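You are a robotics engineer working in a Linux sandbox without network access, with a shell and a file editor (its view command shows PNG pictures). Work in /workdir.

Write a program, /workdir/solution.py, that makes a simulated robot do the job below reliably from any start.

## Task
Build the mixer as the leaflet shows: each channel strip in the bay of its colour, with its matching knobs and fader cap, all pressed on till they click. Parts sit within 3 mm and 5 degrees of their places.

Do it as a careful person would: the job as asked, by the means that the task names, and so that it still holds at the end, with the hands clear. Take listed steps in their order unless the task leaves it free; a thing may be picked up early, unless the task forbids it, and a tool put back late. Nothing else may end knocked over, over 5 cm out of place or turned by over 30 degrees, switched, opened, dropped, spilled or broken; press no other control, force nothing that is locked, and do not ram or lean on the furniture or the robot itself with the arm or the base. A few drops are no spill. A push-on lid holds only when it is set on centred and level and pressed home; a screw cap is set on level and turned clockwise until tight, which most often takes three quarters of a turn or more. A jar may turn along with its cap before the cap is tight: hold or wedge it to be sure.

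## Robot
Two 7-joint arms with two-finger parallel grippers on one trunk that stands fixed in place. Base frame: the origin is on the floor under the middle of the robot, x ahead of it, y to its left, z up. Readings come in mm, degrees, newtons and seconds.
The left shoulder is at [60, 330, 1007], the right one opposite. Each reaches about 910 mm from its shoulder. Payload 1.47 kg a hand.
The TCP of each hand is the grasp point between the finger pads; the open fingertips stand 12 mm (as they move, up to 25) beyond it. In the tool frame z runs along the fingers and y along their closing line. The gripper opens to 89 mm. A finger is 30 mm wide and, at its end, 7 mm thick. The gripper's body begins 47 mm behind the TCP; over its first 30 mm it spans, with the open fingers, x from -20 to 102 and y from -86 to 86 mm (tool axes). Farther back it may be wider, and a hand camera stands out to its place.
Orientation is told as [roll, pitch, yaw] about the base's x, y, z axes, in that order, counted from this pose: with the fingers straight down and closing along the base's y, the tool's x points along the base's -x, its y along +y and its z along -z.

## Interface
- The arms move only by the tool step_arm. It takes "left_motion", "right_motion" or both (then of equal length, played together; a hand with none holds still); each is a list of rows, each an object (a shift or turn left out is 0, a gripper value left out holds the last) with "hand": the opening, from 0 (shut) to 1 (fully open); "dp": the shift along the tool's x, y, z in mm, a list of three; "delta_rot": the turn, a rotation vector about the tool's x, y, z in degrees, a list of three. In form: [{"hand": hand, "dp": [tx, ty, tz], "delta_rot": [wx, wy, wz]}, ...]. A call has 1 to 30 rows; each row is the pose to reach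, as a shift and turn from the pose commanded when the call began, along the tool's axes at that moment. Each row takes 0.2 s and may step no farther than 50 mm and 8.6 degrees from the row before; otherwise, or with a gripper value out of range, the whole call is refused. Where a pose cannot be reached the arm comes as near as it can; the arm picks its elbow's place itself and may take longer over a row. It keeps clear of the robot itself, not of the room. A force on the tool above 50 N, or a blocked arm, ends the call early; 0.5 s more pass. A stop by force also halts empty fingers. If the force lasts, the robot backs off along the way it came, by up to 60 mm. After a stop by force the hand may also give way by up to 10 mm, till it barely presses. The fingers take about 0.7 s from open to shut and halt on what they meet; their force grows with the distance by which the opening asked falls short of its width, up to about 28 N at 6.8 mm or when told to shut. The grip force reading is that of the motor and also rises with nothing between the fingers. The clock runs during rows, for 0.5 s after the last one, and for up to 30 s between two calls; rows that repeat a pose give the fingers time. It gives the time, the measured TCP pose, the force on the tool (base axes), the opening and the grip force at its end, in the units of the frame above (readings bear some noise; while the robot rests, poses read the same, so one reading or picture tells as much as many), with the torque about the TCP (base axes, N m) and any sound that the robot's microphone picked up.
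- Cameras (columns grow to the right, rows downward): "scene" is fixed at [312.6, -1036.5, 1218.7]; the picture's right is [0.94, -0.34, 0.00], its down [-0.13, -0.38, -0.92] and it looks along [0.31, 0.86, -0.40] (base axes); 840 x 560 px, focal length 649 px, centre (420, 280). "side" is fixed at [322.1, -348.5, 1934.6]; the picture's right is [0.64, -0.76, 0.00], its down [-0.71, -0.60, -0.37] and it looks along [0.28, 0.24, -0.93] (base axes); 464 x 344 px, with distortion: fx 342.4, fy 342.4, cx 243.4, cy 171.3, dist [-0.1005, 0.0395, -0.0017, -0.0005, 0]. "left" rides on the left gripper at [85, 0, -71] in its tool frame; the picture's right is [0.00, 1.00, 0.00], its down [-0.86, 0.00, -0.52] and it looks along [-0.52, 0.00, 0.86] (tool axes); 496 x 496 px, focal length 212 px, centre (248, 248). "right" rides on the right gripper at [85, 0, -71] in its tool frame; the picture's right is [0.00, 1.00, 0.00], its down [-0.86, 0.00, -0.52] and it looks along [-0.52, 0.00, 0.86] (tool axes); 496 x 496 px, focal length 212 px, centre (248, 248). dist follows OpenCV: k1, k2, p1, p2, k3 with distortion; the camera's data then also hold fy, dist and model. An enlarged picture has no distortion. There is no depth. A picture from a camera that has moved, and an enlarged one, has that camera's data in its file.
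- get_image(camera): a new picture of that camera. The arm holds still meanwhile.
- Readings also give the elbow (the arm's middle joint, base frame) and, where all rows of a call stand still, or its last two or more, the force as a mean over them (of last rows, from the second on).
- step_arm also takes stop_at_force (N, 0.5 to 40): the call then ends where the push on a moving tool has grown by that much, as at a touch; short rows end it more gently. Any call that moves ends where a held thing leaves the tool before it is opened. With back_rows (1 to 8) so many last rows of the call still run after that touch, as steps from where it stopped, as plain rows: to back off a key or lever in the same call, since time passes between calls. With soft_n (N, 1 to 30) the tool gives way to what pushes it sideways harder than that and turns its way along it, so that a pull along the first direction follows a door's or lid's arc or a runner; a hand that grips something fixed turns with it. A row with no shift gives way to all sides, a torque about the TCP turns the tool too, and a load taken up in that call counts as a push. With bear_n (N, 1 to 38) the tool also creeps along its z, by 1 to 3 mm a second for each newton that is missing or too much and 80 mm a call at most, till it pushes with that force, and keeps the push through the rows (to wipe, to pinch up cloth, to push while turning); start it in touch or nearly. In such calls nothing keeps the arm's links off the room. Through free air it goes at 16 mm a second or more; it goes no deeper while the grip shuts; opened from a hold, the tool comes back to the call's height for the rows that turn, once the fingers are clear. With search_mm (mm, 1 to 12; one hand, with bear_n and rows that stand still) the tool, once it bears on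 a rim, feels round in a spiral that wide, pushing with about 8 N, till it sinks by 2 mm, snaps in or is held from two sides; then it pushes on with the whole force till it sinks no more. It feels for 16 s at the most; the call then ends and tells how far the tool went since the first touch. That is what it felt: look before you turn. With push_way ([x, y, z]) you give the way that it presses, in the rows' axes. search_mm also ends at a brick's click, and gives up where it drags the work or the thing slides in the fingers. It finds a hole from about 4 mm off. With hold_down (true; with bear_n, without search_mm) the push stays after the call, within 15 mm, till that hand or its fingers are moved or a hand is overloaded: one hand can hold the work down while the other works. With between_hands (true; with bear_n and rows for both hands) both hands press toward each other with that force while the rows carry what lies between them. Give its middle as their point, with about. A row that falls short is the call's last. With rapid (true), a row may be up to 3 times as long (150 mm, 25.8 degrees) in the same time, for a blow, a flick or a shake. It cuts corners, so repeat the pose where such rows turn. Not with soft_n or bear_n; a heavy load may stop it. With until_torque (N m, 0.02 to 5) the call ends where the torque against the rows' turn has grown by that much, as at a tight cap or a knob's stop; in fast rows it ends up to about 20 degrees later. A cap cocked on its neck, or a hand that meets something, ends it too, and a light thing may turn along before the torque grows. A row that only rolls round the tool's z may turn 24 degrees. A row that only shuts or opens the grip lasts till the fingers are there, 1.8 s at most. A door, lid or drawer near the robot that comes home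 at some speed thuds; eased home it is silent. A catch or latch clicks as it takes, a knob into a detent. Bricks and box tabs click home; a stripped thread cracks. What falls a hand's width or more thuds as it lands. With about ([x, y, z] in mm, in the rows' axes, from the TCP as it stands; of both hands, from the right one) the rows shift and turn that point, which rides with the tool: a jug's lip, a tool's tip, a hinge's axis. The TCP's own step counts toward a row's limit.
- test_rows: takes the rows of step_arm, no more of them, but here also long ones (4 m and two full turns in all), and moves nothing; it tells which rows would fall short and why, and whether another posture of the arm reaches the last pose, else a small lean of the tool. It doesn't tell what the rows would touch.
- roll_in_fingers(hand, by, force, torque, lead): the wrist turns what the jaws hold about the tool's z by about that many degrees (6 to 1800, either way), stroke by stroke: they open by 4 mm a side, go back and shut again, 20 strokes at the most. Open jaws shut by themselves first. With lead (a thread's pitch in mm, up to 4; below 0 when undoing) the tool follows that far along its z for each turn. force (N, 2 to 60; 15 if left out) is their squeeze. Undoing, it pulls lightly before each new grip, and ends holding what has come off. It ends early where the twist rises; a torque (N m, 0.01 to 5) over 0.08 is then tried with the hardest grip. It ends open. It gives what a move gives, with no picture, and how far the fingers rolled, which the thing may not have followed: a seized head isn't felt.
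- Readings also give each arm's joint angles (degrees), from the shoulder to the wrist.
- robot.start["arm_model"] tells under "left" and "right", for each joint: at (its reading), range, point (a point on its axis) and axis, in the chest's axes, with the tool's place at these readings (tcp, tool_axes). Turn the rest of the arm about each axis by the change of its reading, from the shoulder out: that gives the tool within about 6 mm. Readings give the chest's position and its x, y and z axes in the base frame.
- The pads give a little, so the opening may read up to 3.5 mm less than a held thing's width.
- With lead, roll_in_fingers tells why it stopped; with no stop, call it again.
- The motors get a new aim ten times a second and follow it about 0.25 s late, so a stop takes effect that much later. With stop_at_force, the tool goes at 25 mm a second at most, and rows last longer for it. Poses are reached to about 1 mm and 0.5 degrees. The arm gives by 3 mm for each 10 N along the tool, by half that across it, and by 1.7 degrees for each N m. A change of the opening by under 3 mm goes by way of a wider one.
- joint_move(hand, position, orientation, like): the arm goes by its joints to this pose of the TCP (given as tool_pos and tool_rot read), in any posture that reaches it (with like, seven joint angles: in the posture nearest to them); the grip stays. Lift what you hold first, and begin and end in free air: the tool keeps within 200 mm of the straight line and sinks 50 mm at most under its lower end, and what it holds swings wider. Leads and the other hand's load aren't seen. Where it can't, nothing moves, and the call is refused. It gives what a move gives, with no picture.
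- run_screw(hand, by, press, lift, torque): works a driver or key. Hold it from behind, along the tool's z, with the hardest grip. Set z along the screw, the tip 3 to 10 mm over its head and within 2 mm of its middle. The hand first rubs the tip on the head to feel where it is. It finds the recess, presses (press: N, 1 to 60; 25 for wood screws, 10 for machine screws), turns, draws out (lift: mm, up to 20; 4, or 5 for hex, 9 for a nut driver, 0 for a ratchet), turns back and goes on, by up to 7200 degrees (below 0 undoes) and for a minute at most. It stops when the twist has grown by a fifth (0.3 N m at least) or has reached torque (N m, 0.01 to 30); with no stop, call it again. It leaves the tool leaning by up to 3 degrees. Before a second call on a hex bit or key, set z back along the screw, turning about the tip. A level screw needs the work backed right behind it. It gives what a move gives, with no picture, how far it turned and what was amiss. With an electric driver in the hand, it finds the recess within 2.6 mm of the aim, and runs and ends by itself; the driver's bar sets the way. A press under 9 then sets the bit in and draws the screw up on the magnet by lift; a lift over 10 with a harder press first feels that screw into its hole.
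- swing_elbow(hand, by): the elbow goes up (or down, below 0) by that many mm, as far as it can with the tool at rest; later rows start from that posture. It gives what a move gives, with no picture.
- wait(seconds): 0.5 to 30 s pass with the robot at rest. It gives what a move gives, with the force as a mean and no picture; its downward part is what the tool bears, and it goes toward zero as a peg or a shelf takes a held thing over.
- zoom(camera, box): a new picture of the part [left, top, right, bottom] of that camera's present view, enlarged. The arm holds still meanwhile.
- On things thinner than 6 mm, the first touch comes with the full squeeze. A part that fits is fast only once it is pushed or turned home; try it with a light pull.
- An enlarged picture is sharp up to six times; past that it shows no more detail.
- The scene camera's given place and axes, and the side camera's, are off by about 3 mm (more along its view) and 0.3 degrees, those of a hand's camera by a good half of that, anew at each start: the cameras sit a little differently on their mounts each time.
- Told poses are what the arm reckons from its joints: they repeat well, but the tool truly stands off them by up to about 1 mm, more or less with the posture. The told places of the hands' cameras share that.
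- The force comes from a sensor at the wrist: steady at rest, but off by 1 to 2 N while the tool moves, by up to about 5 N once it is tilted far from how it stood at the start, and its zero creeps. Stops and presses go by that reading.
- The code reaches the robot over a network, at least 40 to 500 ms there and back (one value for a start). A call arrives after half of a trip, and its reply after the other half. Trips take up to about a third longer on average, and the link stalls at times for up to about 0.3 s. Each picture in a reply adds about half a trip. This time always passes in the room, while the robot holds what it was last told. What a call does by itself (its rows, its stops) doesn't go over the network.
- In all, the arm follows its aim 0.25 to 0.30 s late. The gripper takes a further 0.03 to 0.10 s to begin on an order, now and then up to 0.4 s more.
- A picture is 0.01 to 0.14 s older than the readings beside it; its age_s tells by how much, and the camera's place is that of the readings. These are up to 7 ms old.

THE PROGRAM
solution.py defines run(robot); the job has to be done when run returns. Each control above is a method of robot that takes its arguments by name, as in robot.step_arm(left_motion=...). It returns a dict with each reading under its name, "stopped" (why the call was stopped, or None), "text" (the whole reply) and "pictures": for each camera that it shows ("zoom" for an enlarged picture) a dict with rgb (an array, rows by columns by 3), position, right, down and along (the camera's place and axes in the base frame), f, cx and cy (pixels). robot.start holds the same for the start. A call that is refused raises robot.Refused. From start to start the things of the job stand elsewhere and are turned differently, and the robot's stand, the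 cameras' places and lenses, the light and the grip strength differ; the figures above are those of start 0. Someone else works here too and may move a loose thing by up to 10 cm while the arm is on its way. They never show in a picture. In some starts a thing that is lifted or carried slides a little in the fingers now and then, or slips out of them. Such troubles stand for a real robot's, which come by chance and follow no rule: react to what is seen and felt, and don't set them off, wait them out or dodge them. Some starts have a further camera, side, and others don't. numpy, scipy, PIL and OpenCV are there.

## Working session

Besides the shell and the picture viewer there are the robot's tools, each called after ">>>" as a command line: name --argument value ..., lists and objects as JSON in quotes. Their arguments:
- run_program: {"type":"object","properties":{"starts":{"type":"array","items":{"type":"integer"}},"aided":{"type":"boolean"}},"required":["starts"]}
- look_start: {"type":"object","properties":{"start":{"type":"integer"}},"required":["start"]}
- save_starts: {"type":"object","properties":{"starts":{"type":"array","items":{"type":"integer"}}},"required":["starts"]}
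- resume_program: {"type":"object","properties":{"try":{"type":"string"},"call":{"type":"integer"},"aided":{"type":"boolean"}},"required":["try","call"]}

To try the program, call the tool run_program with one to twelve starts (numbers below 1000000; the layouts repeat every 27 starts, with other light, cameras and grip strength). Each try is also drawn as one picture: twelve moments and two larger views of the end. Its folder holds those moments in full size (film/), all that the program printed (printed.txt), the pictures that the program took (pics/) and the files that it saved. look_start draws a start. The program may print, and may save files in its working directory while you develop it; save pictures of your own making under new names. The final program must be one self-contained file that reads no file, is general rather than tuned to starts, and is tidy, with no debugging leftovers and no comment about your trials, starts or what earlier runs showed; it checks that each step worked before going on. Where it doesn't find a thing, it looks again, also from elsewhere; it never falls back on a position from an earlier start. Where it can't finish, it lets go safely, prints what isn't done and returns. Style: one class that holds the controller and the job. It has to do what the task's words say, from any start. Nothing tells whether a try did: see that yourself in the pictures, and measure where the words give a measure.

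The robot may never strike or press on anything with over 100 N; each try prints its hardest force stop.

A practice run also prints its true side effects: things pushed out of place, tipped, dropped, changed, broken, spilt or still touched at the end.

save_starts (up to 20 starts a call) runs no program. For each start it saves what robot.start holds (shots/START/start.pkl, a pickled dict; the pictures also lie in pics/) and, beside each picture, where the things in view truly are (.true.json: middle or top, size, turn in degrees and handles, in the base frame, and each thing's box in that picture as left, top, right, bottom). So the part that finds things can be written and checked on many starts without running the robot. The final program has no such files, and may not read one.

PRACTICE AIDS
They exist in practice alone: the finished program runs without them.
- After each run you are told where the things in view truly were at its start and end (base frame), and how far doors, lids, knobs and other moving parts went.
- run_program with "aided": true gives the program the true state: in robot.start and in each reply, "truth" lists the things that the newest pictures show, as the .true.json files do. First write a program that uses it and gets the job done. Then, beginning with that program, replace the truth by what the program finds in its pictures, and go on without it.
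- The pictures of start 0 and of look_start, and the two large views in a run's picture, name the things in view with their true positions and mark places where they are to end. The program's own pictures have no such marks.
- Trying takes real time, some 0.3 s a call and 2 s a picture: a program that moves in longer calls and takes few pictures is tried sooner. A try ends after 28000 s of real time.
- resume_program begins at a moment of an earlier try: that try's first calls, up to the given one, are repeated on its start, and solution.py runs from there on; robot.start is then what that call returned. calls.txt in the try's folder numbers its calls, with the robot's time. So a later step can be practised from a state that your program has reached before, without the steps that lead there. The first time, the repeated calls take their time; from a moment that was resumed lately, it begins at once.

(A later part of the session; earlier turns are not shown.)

```bash
cd /workdir && ls -la . src my && cat src/00_head.py src/10_geometry.py
```

```text
.:
total 56
drwxr-xr-x  8 agent agent  4096 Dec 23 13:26 .
drwxr-xr-x 22 root  root   4096 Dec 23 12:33 ..
drwxr-xr-x  2 agent agent  4096 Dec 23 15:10 my
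drwxr-xr-x  2 agent agent  4096 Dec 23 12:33 pics
drwxr-xr-x 21 agent agent  4096 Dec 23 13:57 runs
drwxr-xr-x 39 agent agent  4096 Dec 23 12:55 shots
-rw-r--r--  1 agent agent 13118 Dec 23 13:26 solution.py
drwxr-xr-x  2 agent agent  4096 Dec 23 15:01 src
drwxr-xr-x  3 agent agent  4096 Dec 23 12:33 start0

my:
total 46532
drwxr-xr-x 2 agent agent     4096 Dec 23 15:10 .
drwxr-xr-x 8 agent agent     4096 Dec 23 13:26 ..
-rw-r--r-- 1 agent agent     4525 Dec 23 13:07 base.py
-rw-r--r-- 1 agent agent     3188 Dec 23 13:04 cal.py
-rw-r--r-- 1 agent agent      293 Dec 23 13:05 cal0.pkl
-rw-r--r-- 1 agent agent      639 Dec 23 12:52 cams.py
-rw-r--r-- 1 agent agent     6056 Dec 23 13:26 collect.py
-rw-r--r-- 1 agent agent      567 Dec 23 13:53 data.py
-rw-r--r-- 1 agent agent     1111 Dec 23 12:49 e1.py
-rw-r--r-- 1 agent agent     2112 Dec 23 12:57 e2.py
-rw-r--r-- 1 agent agent      546 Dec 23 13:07 e3.py
-rw-r--r-- 1 agent agent     2351 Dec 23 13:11 e4.py
-rw-r--r-- 1 agent agent     3619 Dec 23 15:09 lib.py
-rw-r--r-- 1 agent agent  3584741 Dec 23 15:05 m.png
-rw-r--r-- 1 agent agent  3279770 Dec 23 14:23 m2.png
-rw-r--r-- 1 agent agent      663 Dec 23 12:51 mont.py
-rw-r--r-- 1 agent agent    91995 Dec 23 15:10 reach.pkl
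-rw-r--r-- 1 agent agent  5003982 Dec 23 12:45 scene_0.png
-rw-r--r-- 1 agent agent  4706267 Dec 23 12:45 scene_12.png
-rw-r--r-- 1 agent agent  4873878 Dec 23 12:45 scene_18.png
-rw-r--r-- 1 agent agent  2437233 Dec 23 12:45 scene_24.png
-rw-r--r-- 1 agent agent  5112764 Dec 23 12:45 scene_6.png
-rw-r--r-- 1 agent agent     1152 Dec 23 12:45 sheet.py
-rw-r--r-- 1 agent agent 18453465 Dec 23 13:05 t.pkl
-rw-r--r-- 1 agent agent     1788 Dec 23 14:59 t.py
-rw-r--r-- 1 agent agent     1209 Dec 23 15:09 t2.py
-rw-r--r-- 1 agent agent     3305 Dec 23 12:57 vis.py
-rw-r--r-- 1 agent agent     3001 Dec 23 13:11 x.py

src:
total 48
drwxr-xr-x 2 agent agent  4096 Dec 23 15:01 .
drwxr-xr-x 8 agent agent  4096 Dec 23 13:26 ..
-rw-r--r-- 1 agent agent  1155 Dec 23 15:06 00_head.py
-rw-r--r-- 1 agent agent  6871 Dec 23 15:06 10_geometry.py
-rw-r--r-- 1 agent agent  7315 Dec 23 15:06 20_views.py
-rw-r--r-- 1 agent agent 10112 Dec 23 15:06 30_fit.py
-rw-r--r-- 1 agent agent  4698 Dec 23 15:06 40_find.py
import functools
import itertools
from types import SimpleNamespace as Record

import cv2
import numpy as np
from scipy.optimize import least_squares, linear_sum_assignment
from scipy.spatial.transform import Rotation

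FULL_OPENING = 88.8
WRIST_BACK, WRIST_ASIDE, WRIST_REACH = 247.0, 76.0, 638.0
POSTURE_WEIGHTS = np.array([0, 0, 1 / 60, 0, 1 / 130, 0, 1 / 150])
TOOL_DOWN = np.diag([-1.0, 1.0, -1.0])
LOOK_TILT = 31.0


HUES = {'red': (-12, 10, 0.42), 'yellow': (33, 62, 0.42), 'green': (95, 155, 0.2), 'blue': (208, 235, 0.3)}
COLOURS = (*HUES, 'white')
CELL, MAP_CORNER, MAP_SHAPE = 2.0, np.array([350.0, -850.0]), (400, 850)
DECK, BAYS = 40.5, (84, 42, 0, -42, -84)
TRAY = 8.0
SOLIDS = {kind: np.array(boxes, float) for kind, boxes in {
    'knob': [((-8, -5, -8.5), (8, 5, 8.5)), ((-5, -8, -8.5), (5, 8, 8.5))],
    'cap': [((-12, -7, -6.5), (12, 7, 6.5))],
    'strip': [((-80, -20.6, 17), (80, 20.6, 20)), ((-72.5, -17, -17), (57.3, 17, 17)),
              ((55, -3, 20), (61, 3, 33)), ((18, -3, 20), (24, 3, 33)), ((-44, -1.5, 20), (-35.5, 1.5, 32))],
    'frame': [((-85, -120, -DECK), (120, 120, 2)), ((90, -108, 0), (120, 108, 20))]}.items()}
# ---------------------------------------------------------------- geometry

def turn(vector):
    """Rotation matrix of a rotation vector in degrees."""
    return Rotation.from_rotvec(vector, degrees=True).as_matrix()


def turn_of(matrix):
    """Rotation vector, in degrees, of a rotation matrix."""
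    return Rotation.from_matrix(matrix).as_rotvec(degrees=True)


def yawed(angle):
    return turn([0, 0, angle])


def pose(place=(0, 0, 0), axes=np.eye(3)):
    result = np.eye(4)
    result[:3, :3], result[:3, 3] = axes, place
    return result


def shifted(frame, by):
    return pose(frame[:3, 3] + by, frame[:3, :3])


def raised(frame, by):
    return shifted(frame, [0, 0, by])


def apply(frame, points):
    return np.asarray(points, float) @ frame[:3, :3].T + frame[:3, 3]


def unit(vector):
    return vector / np.linalg.norm(vector, axis=-1, keepdims=True)


def wrap(angle):
    return (angle + 180) % 360 - 180


def bearing(vector):
    """Direction of a vector seen from above, in degrees."""
    return np.degrees(np.arctan2(vector[1], vector[0]))


def lean(axis):
    """Angle between an axis and the vertical, in degrees."""
    return np.degrees(np.arccos(np.clip(axis[2], -1, 1)))


def apart(a, b):
    """Distance and angle between two poses."""
    return np.linalg.norm(a[:3, 3] - b[:3, 3]), np.linalg.norm(turn_of(a[:3, :3].T @ b[:3, :3]))


def aim(heading, tilt):
    """Tool axes with the camera toward heading and the fingers swung that way by tilt."""
    return yawed(heading) @ turn([0, -tilt, 0]) @ np.diag([1.0, -1.0, -1.0])


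def heading_of(tool):
    return wrap(bearing(tool[:3, 1]) + 90)


def box_corners(low, high):
    return np.array(list(itertools.product(*zip(low, high))), float)


def box_points(low, high, pitch):
    """A grid of points on the faces of a box."""
    axes = [np.linspace(a, b, int(np.ceil((b - a) / pitch)) + 1) for a, b in zip(low, high)]
    grid = np.stack(np.meshgrid(*axes), -1).reshape(-1, 3)
    return grid[np.any((grid == low) | (grid == high), 1)]


# ---------------------------------------------------------------- arm

def arm_chain(model, joints):
    """Tool poses, joint points and joint axes for an array of joint readings."""
    frames = np.tile(np.eye(4), (len(joints), 1, 1))
    points, axes = [], []
    for point, axis, change in zip(model.points, model.axes, (joints - model.joints).T):
        points.append(frames[:, :3, :3] @ point + frames[:, :3, 3])
        axes.append(frames[:, :3, :3] @ axis)
        step = np.tile(np.eye(4), (len(joints), 1, 1))
        step[:, :3, :3] = turn(np.outer(change, axis))
        step[:, :3, 3] = point - step[:, :3, :3] @ point
        frames = frames @ step
    return frames @ model.tool, np.stack(points, 1), np.stack(axes, 1)


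def strain(joints):
    """How far postures are from the easy one: elbow up, wrist in mid range."""
    return np.sum((joints * POSTURE_WEIGHTS) ** 2, axis=-1)


def postures(model, goal):
    """Joint readings that put the tool at goal, the least strained first."""
    out = bearing(goal[:3, 3] - model.points[0]) * model.axes[0][2]
    joints = np.array([[out, 25, 0, 100, forearm, 40, wrist]
                       for forearm in (-100, 0, 100) for wrist in (-120, 0, 120)], float)
    for step in range(45):
        tools, points, axes = arm_chain(model, joints)
        twist = np.radians(turn_of(goal[:3, :3] @ tools[:, :3, :3].transpose(0, 2, 1)))
        error = np.hstack([goal[:3, 3] - tools[:, :3, 3], 200 * twist])
        levers = np.cross(axes, tools[:, None, :3, 3] - points)
        jacobian = np.radians(np.concatenate([levers, 200 * axes], 2)).transpose(0, 2, 1)
        ease = -joints * (POSTURE_WEIGHTS / POSTURE_WEIGHTS.max()) ** 2 * (0.6 if step < 35 else 0)
        wanted = error[..., None] - jacobian @ ease[..., None]
        back = jacobian.transpose(0, 2, 1)
        change = ease + (back @ np.linalg.solve(jacobian @ back + 0.02 * np.eye(6), wanted))[..., 0]
        change /= np.maximum(1, np.abs(change).max(1, keepdims=True) / 20)
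        joints = np.clip(joints + change, model.limits[:, 0] + 10, model.limits[:, 1] - 10)
    found = joints[np.linalg.norm(error, axis=1) < 1]
    return found[np.argsort(strain(found))]


def in_reach(model, tool):
    """Quick test of a tool pose: the wrist is not stretched and its last joint not at a stop."""
    arm = tool[:3, 3] - WRIST_BACK * tool[:3, 2] - model.points[0]
    along = arm @ tool[:3, 2]
    across = np.linalg.norm(arm - along * tool[:3, 2]) - WRIST_ASIDE
    return np.hypot(along, across) < WRIST_REACH and abs(wrap(heading_of(tool) - bearing(arm))) < 140


def glide(model, start, goal, step, turn_step=8.0):
    """Poses on the straight way from start to goal, turning on the side away from the wrist's stop."""
    headings = []
    for tool in (start, goal):
        outward = bearing(tool[:3, 3] - model.points[0])
        headings.append(outward + wrap(heading_of(tool) - outward))
    swing = headings[1] - headings[0]
    if apart(start, goal)[1] < 20:
        swing = wrap(swing)
    rest = turn_of(yawed(-swing) @ goal[:3, :3] @ start[:3, :3].T)
    way = goal[:3, 3] - start[:3, 3]
    count = int(np.ceil(max(np.linalg.norm(way) / step,
                            (abs(swing) + np.linalg.norm(rest)) / turn_step, 0.5)))
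    return [pose(start[:3, 3] + way * t, yawed(swing * t) @ turn(rest * t) @ start[:3, :3])
            for t in np.arange(1, count + 1) / count]


# ---------------------------------------------------------------- gripper

def fingertip(opening):
    """How far the fingertips stand beyond the TCP."""
    return np.interp(opening, [0, 14, 41, 65, FULL_OPENING], [24.8, 25, 23.5, 19.5, 12.5])


def gripper_boxes(opening):
    """Pads, fingers, links, body and camera as (low, high) corners in the tool frame."""
    half, tip = opening / 2, fingertip(opening)
    side = [((-16, half, tip - 40), (16, half + 6.5, tip)),
            ((-9, half + 6, tip - 40), (9, half + 12, tip - 11)),
            ((-14, half + 2, -50), (14, half + 17, tip - 40)),
            ((-7, half + 10, -60), (7, half + 33, tip - 50)),
            ((-7, half + 25, -80), (7, half + 44, -40))]
    mirrored = [((a[0], -b[1], a[2]), (b[0], -a[1], b[2])) for a, b in side]
    return side + mirrored + [((-24, -50, -90), (24, 50, -47)), ((-48, -20, -112), (-24, 20, -76)),
                              ((-45, -50, -260), (45, 50, -110)), ((70, -20, -95), (103, 20, -58))]


@functools.cache
def gripper_points(opening):
    """Points spread over the gripper, closely on the fingers, in the tool frame."""
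    return np.vstack([box_points(low, high, 5 if high[2] > -10 else 14 if low[2] > -200 else 40)
                      for low, high in gripper_boxes(opening)])


@functools.cache
def solid_points(kind, pitch):
    return np.vstack([box_points(low, high, pitch) for low, high in SOLIDS[kind]])
```

```bash
cd /workdir && cat src/20_views.py src/30_fit.py
```

```text
# ---------------------------------------------------------------- pictures

def lens_of(picture):
    return pose(picture['position'], np.column_stack([picture[k] for k in ('right', 'down', 'along')]))


def project(view, points):
    local = (np.asarray(points, float) - view.lens[:3, 3]) @ view.lens[:3, :3]
    return local[..., :2] / np.maximum(local[..., 2:], 1) * view.f + view.centre


def rays(view, pixels):
    flat = (np.asarray(pixels, float) - view.centre) / view.f
    return unit(np.concatenate([flat, np.ones_like(flat[..., :1])], -1) @ view.lens[:3, :3].T)


def hidden(eye, points, boxes):
    """Whether one of the boxes lies between the eye and each point."""
    way = points - eye + 1e-9
    result = np.zeros(way.shape[:-1], bool)
    for low, high in boxes:
        first, second = (low - eye) / way, (high - eye) / way
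        enter, leave = np.minimum(first, second).max(-1), np.maximum(first, second).min(-1)
        result |= (enter < leave) & (enter < 0.997) & (enter > 0)
    return result


def behind_gripper(view, points, margin):
    boxes = [(np.subtract(low, margin), np.add(high, margin)) for low, high in gripper_boxes(view.opening)]
    inward = np.linalg.inv(view.tool)
    return hidden(apply(inward, view.lens[:3, 3]), apply(inward, points), boxes[:11])


def unblocked(view):
    """Mask of the pixels that the gripper does not cover."""
    height, width = view.rgb.shape[:2]
    pixels = np.stack(np.meshgrid(np.arange(2, width, 4), np.arange(2, height, 4)), -1)
    free = ~behind_gripper(view, view.lens[:3, 3] + 400 * rays(view, pixels), 3)
    return cv2.resize(free.astype(np.uint8), (width, height), interpolation=cv2.INTER_NEAREST)


def calibrate(views):
    """Correction of the camera's told pose, and the points that several views agree on."""
    sift = cv2.SIFT_create(1500, contrastThreshold=0.015)
    features = [sift.detectAndCompute(cv2.cvtColor(view.rgb, cv2.COLOR_RGB2GRAY), unblocked(view))
                for view in views]
    sights = []
    for first, second in itertools.combinations(range(len(views)), 2):
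        for best, other in cv2.BFMatcher().knnMatch(features[first][1], features[second][1], 2):
            if best.distance < 0.75 * other.distance:
                sights.append([(index, *features[index][0][key].pt)
                               for index, key in ((first, best.queryIdx), (second, best.trainIdx))])
    sights = np.array(sights)
    lenses = np.array([view.lens for view in views])[sights[..., 0].astype(int)]
    flat = (sights[..., 1:] - 0.25 - views[0].centre) / views[0].f
    local = unit(np.concatenate([flat, np.ones_like(flat[..., :1])], -1))

    def meet(change):
        moved = lenses @ pose(change[:3], turn(change[3:]))
        ways = np.einsum('nkij,nkj->nki', moved[..., :3, :3], local)
        normal, base = np.cross(ways[:, 0], ways[:, 1]), moved[:, 1, :3, 3] - moved[:, 0, :3, 3]
        spread = np.linalg.norm(normal, axis=1) + 1e-9
        depth = np.sum(np.cross(base, ways[:, 1]) * normal, 1) / spread ** 2
        miss = np.sum(normal * base, 1) / spread / np.maximum(depth, 100) * views[0].f
        return miss, moved[:, 0, :3, 3] + depth[:, None] * ways[:, 0], (spread > 0.15) & (depth > 100)

    miss, _, usable = meet(np.zeros(6))
    usable &= np.abs(miss) < 6
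    change = least_squares(lambda x: np.append(meet(x)[0][usable], x / np.repeat([4, 0.3], 3)),
                           np.zeros(6), loss='cauchy', f_scale=0.4).x
    miss, points, _ = meet(change)
    return pose(change[:3], turn(change[3:])), points[usable & (np.abs(miss) < 0.7)]


def commonest(values, width):
    """The middle of the densest cluster of values."""
    near = np.abs(values[:, None] - values[::5]) < width
    return np.median(values[near[:, near.sum(0).argmax()]])


def disc(radius):
    return cv2.getStructuringElement(cv2.MORPH_ELLIPSE, (2 * int(radius) + 1,) * 2)


def hsv_of(rgb):
    hue, saturation, value = cv2.split(cv2.cvtColor(rgb.astype(np.float32) / 255, cv2.COLOR_RGB2HSV))
    return (hue + 60) % 360 - 60, saturation, value


def likeness(view, colour):
    """How much each pixel looks like a part's colour, from 0 to 1."""
    smooth = cv2.GaussianBlur(view.rgb, (0, 0), 0.8)
    hue, saturation, value = hsv_of(smooth)
    if colour not in HUES:
        brightness = np.log((smooth.min(2) / 255 + 0.02) / np.median(value[view.free > 0]))
        return np.clip((brightness + 0.5) / 1.5, 0, 1) * np.clip((0.33 - saturation) / 0.12, 0, 1)
    low, high, least = HUES[colour]
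    return np.clip(np.minimum(hue - low, high - hue) / 4 + 0.5, 0, 1) * np.clip(3 * saturation / least - 2, 0, 1)


# ---------------------------------------------------------------- maps of the desk

def cell_of(points):
    """Row and column of the map cells under points."""
    cells = np.rint((np.asarray(points)[..., :2] - MAP_CORNER) / CELL).astype(int)
    return tuple(np.moveaxis(np.clip(cells, 0, np.subtract(MAP_SHAPE, 1)), -1, 0))


def place_of(rows, columns):
    return np.stack([rows, columns], -1) * CELL + MAP_CORNER


def from_above(view, image, height):
    """An image of the view, laid on the map as it would lie on a level plane."""
    plane = np.array([[0, CELL, MAP_CORNER[0]], [CELL, 0, MAP_CORNER[1]], [0, 0, height], [0, 0, 1]])
    camera = np.array([[view.f, 0, view.centre[0]], [0, view.f, view.centre[1]], [0, 0, 1]])
    return cv2.warpPerspective(image, camera @ np.linalg.inv(view.lens)[:3] @ plane, MAP_SHAPE[::-1],
                               flags=cv2.INTER_LINEAR | cv2.WARP_INVERSE_MAP)


def votes(views, images, height):
    """For each map cell at a height: the sum of the views' images there, and how many views show it."""
    total = sum(from_above(view, np.dstack([image * view.free, view.free]).astype(np.float32), height)
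                for view, image in zip(views, images))
    return total[..., 0], total[..., 1]


def blobs(views, colour, height, widths, lengths):
    """Patches of a colour and size at a height, with how clearly each stands out from around it."""
    total, seen = votes(views, [likeness(view, colour) for view in views], height)
    share = cv2.GaussianBlur(total / np.maximum(seen, 1.5), (0, 0), widths[0] / 6 / CELL)
    found = []
    for level in np.arange(0.2, 0.9, 0.05):
        count, labels, stats, _ = cv2.connectedComponentsWithStats((share > level).astype(np.uint8))
        for label in np.flatnonzero(stats[:, cv2.CC_STAT_AREA] * CELL ** 2 > 0.7 * widths[0] * lengths[0])[1:]:
            left, top, columns, rows, area = stats[label]
            places = place_of(*np.nonzero(labels[top:top + rows, left:left + columns] == label))
            spread, axes = np.linalg.eigh(np.cov(places.T))
            width, length = np.sqrt(12 * np.abs(spread))
            if not (widths[0] < width < widths[1] and lengths[0] < length < lengths[1]
                    and area * CELL ** 2 > 0.75 * width * length):
                continue
            place = np.append(places.mean(0) + np.array([top, left]) * CELL, height)
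            same = [blob for blob in found if np.linalg.norm(blob.place - place) < lengths[1] / 3]
            if same:
                same[0].clarity += 1
            else:
                found.append(Record(colour=colour, place=place, yaw=bearing(axes[:, 1]), clarity=1))
    return found


# ---------------------------------------------------------------- models made of edges

def line(start, end, first, second, count, weight=1.0, inner=0.4):
    """Samples of a straight edge between two faces: point, direction, both normals, two weights.

    weight counts where the edge is an outline, inner where both of its faces are seen."""
    start, end = np.array(start, float), np.array(end, float)
    steps = (np.arange(count) + 0.5) / count
    return [(*(start + t * (end - start)), *unit(end - start), *first, *second, weight, inner) for t in steps]


def rectangle(low, high, z, counts, up=1, flat=False, **weights):
    """A level rectangle: the rim of a box's top or bottom, or if flat a marking on it."""
    corners = [(low[0], low[1], z), (high[0], low[1], z), (high[0], high[1], z), (low[0], high[1], z)]
    sides = [(0, -1, 0), (1, 0, 0), (0, 1, 0), (-1, 0, 0)]
    return [sample for k in range(4) for sample in
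            line(corners[k], corners[(k + 1) % 4], (0, 0, up), (0, 0, up) if flat else sides[k],
                 counts[k % 2], **weights)]


def uprights(low, high, count):
    """The four upright edges of a box."""
    return [sample for (x, a), (y, b) in itertools.product(((low[0], -1), (high[0], 1)), ((low[1], -1), (high[1], 1)))
            for sample in line((x, y, low[2]), (x, y, high[2]), (a, 0, 0), (0, b, 0), count)]


def slope(around, rise):
    """Normal of a round face, at an angle around its axis and an angle above the level."""
    return yawed(around) @ turn([0, -rise, 0])[:, 0]


def ring(radius, z, below, above, **weights):
    return [sample for around in range(0, 360, 15) for sample in
            line(yawed(around) @ (radius, -1, z), yawed(around) @ (radius, 1, z),
                 slope(around, below), slope(around, above), 1, **weights)]


def flank(low, high, count):
    """Outline samples of a cone's side, from one (radius, height) to another."""
    rise = bearing([high[1] - low[1], low[0] - high[0]])
    return [sample for around in range(0, 360, 15) for sample in
            line(yawed(around) @ (low[0], 0, low[1]), yawed(around) @ (high[0], 0, high[1]),
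                 slope(around - 7.5, rise), slope(around + 7.5, rise), count, inner=0)]


def make_model(samples, boxes=()):
    table = np.array(samples, float)
    return Record(points=table[:, :3], directions=table[:, 3:6], first=table[:, 6:9], second=table[:, 9:12],
                  outline=table[:, 12], inner=table[:, 13], boxes=[np.array(box, float) for box in boxes])


def knob_model():
    return make_model(ring(8.45, -8.5, -90, 0) + flank((7.95, -4), (7.5, 7.7), 5)
                      + ring(7.5, 7.7, 2, 50, inner=0) + ring(7.03, 8.6, 50, 90, inner=0.8))


def cap_model():
    body = (-11.95, -6.95, -6.5), (11.95, 6.95, 3.5)
    return make_model(rectangle(*body, -6.5, (8, 5), up=-1) + uprights(*body, 4)
                      + rectangle((-11.5, -6.5), (11.5, 6.5), 6.35, (8, 5), inner=0.6)
                      + rectangle((-0.65, -5.8), (0.65, 5.8), 6.5, (0, 5), flat=True, inner=1.2))


def strip_model():
    plate, body = ((-80, -20.6, 17), (80, 20.6, 20)), ((-72.5, -17, -17), (57.3, 17, 17))
    return make_model(rectangle(*plate, 20, (20, 8), inner=0.7) + rectangle(*plate, 17, (20, 8), up=-1, inner=0.2)
                      + rectangle((-71.7, -16.2), (56.5, 16.2), -16.2, (12, 6), up=-1, weight=0.6, inner=0.2)
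                      + uprights((-72.5, -17, -14), (57.3, 17, 15), 5)
                      + rectangle((-64.5, -1.75), (-5, 1.75), 20, (10, 1), flat=True, inner=1), [plate, body])


def frame_model(empty):
    """The bays' labels, the rims of the empty bays and the plates in the others."""
    samples = []
    for side, is_empty in zip(BAYS, empty):
        samples += rectangle((92, side - 18.7), (101.5, side + 18.7), 19, (2, 5), flat=True, inner=1)
        if is_empty:
            samples += rectangle((-65.75, side - 17.75), (65.75, side + 17.75), 0, (10, 4), flat=True, inner=1)
        else:
            samples += rectangle((-72.5, side - 20.6), (87.5, side + 20.6), 3, (10, 4), flat=True, inner=1)
    return make_model(samples)


# ---------------------------------------------------------------- fitting

def edge_image(view, colour):
    """Edge strength by direction (two layers, at double angle) and likeness to a colour."""
    level = cv2.GaussianBlur(np.log(view.rgb.astype(np.float32) + 20), (0, 0), 1.0)
    across, down = (cv2.Sobel(level, -1, *order) / 8 for order in ((1, 0), (0, 1)))
    return np.dstack([np.sum(across ** 2 - down ** 2, 2), np.sum(2 * across * down, 2),
                      likeness(view, colour)]).astype(np.float32)


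def sample_image(image, pixels):
    pixels = pixels.astype(np.float32)
    return np.concatenate([cv2.remap(image, pixels[k:k + 30000], None, cv2.INTER_LINEAR,
                                     borderMode=cv2.BORDER_REPLICATE) for k in range(0, len(pixels), 30000)])


def match_edges(model, poses, view, image, reach, coloured, blockers):
    """For each pose and sample: its lever, the direction across it, its weight, and the best edge near it."""
    axes, eye = poses[:, :3, :3].transpose(0, 2, 1), view.lens[:3, 3]
    levers = model.points @ axes
    points = levers + poses[:, None, :3, 3]
    own_eye = np.einsum('kij,kj->ki', axes, eye - poses[:, :3, 3])[:, None]
    first, second = (np.sum((own_eye - model.points) * normal, -1) > 0 for normal in (model.first, model.second))
    weights = np.where(first & second, model.inner, (first ^ second) * model.outline)
    pixels = project(view, points)
    weights *= np.all((pixels > 3) & (pixels < np.array(image.shape[1::-1]) - 4), -1)
    weights *= ~hidden(own_eye, model.points, [(low + 1, high - 1) for low, high in model.boxes])
    across = unit(np.cross(points - eye, model.directions @ axes))
    across *= np.where(np.sum(across * ((model.first + model.second) @ axes), -1) < 0, -1, 1)[..., None]
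    shown = np.nonzero(weights)
    covered = behind_gripper(view, points[shown], 0.7)
    for frame, boxes in blockers:
        covered |= hidden(apply(np.linalg.inv(frame), eye), apply(np.linalg.inv(frame), points[shown]), boxes)
    weights[shown] *= ~covered
    shown = np.nonzero(weights)
    offsets, strengths = np.zeros((2, *weights.shape))
    if len(shown[0]):
        per_mm = project(view, points[shown] + across[shown]) - pixels[shown]
        scale = np.median(np.linalg.norm(per_mm, axis=1))
        step = np.clip(reach * scale / 10, 0.7, 2.5) / scale
        gap = int(np.ceil(2.5 / scale / step))
        steps = step * np.arange(-int(reach / step) - gap, int(reach / step) + gap + 1)
        profile = sample_image(image, pixels[shown][:, None] + steps[:, None] * per_mm[:, None])
        along = project(view, points[shown] + (model.directions @ axes)[shown]) - pixels[shown]
        double = 2 * np.arctan2(along[:, 1:], along[:, :1]).astype(np.float32)
        energy = np.maximum(-profile[..., 0] * np.cos(double) - profile[..., 1] * np.sin(double), 1e-9)
        before, middle, after = (energy[:, gap + k:len(steps) - gap + k] for k in (-1, 0, 1))
        strength = middle / (np.hypot(profile[..., 0], profile[..., 1])[:, gap:-gap] + 0.0005)
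        strength *= (middle >= before) & (middle >= after)
        if coloured:
            fall = np.clip(2 * (profile[:, :-2 * gap, 2] - profile[:, 2 * gap:, 2]), 0, 1)
            strength = np.where((first ^ second)[shown][:, None], np.sqrt(strength) * (0.4 + 0.6 * fall), strength)
        best = np.arange(len(strength)), np.argmax(strength / (1 + (steps[gap:-gap] / reach) ** 2), 1)
        a, b, c = (np.sqrt(values[best]) for values in (before, middle, after))
        offsets[shown] = steps[gap:-gap][best[1]] + step * np.clip((c - a) / (4 * b - 2 * a - 2 * c + 1e-9), -0.5, 0.5)
        strengths[shown] = strength[best]
    return levers, across, weights, offsets, strengths


def fit(model, views, guesses, spread, reach, colour=None, axes=np.eye(3), blockers=()):
    """The pose, near one of the guesses, at which a model's edges lie best on the pictures' edges.

    spread tells how far the guesses may be off, along and about the axes. Returns the pose with
    its quality (the share of the edges that were found) and score (found less missing)."""
    images = [edge_image(view, colour) for view in views]
    guesses = np.array(guesses).reshape(-1, 4, 4)
    poses = guesses.copy()
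    both = np.kron(np.eye(2), axes)
    prior = both @ np.diag(np.append(spread[:3], np.radians(spread[3:])) ** -2.0) @ both.T
    pixel = np.median([np.linalg.norm(view.lens[:3, 3] - poses[0, :3, 3]) / view.f for view in views])
    reaches = np.maximum([*np.geomspace(reach, 0.9, 7), 0.8, 0.8], 2 * pixel)
    for done, reach in enumerate(reaches, 1):
        matches = [match_edges(model, poses, view, image, reach, colour, blockers)
                   for view, image in zip(views, images)]
        levers, across, weights, offsets, strengths = (np.concatenate(part, 1) for part in zip(*matches))
        found = weights * strengths / (1 + (2 * offsets / reach) ** 2)
        scores = np.sum(found - 0.4 * weights, 1)
        if done == len(reaches):
            best = scores.argmax()
            return Record(pose=poses[best], score=scores[best] / len(views),
                          quality=found[best].sum() / max(weights[best].sum(), 10))
        trust = found / (1 + (2 * offsets / reach) ** 2) / (0.5 * reach) ** 2
        rows = np.concatenate([across, np.cross(levers, across)], -1)
        drift = np.hstack([poses[:, :3, 3] - guesses[:, :3, 3],
                           np.radians(turn_of(poses[:, :3, :3] @ guesses[:, :3, :3].transpose(0, 2, 1)))])
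        weighted = (rows * trust[..., None]).transpose(0, 2, 1)
        change = np.linalg.solve(weighted @ rows + prior, weighted @ offsets[..., None] - prior @ drift[..., None])
        poses[:, :3, 3] += change[:, :3, 0]
        poses[:, :3, :3] = turn(np.degrees(change[:, 3:, 0])) @ poses[:, :3, :3]
        if done > 1:
            keep = np.argsort(-scores)[:max(6, len(poses) // 3)]
            poses, guesses = poses[keep], guesses[keep]
```

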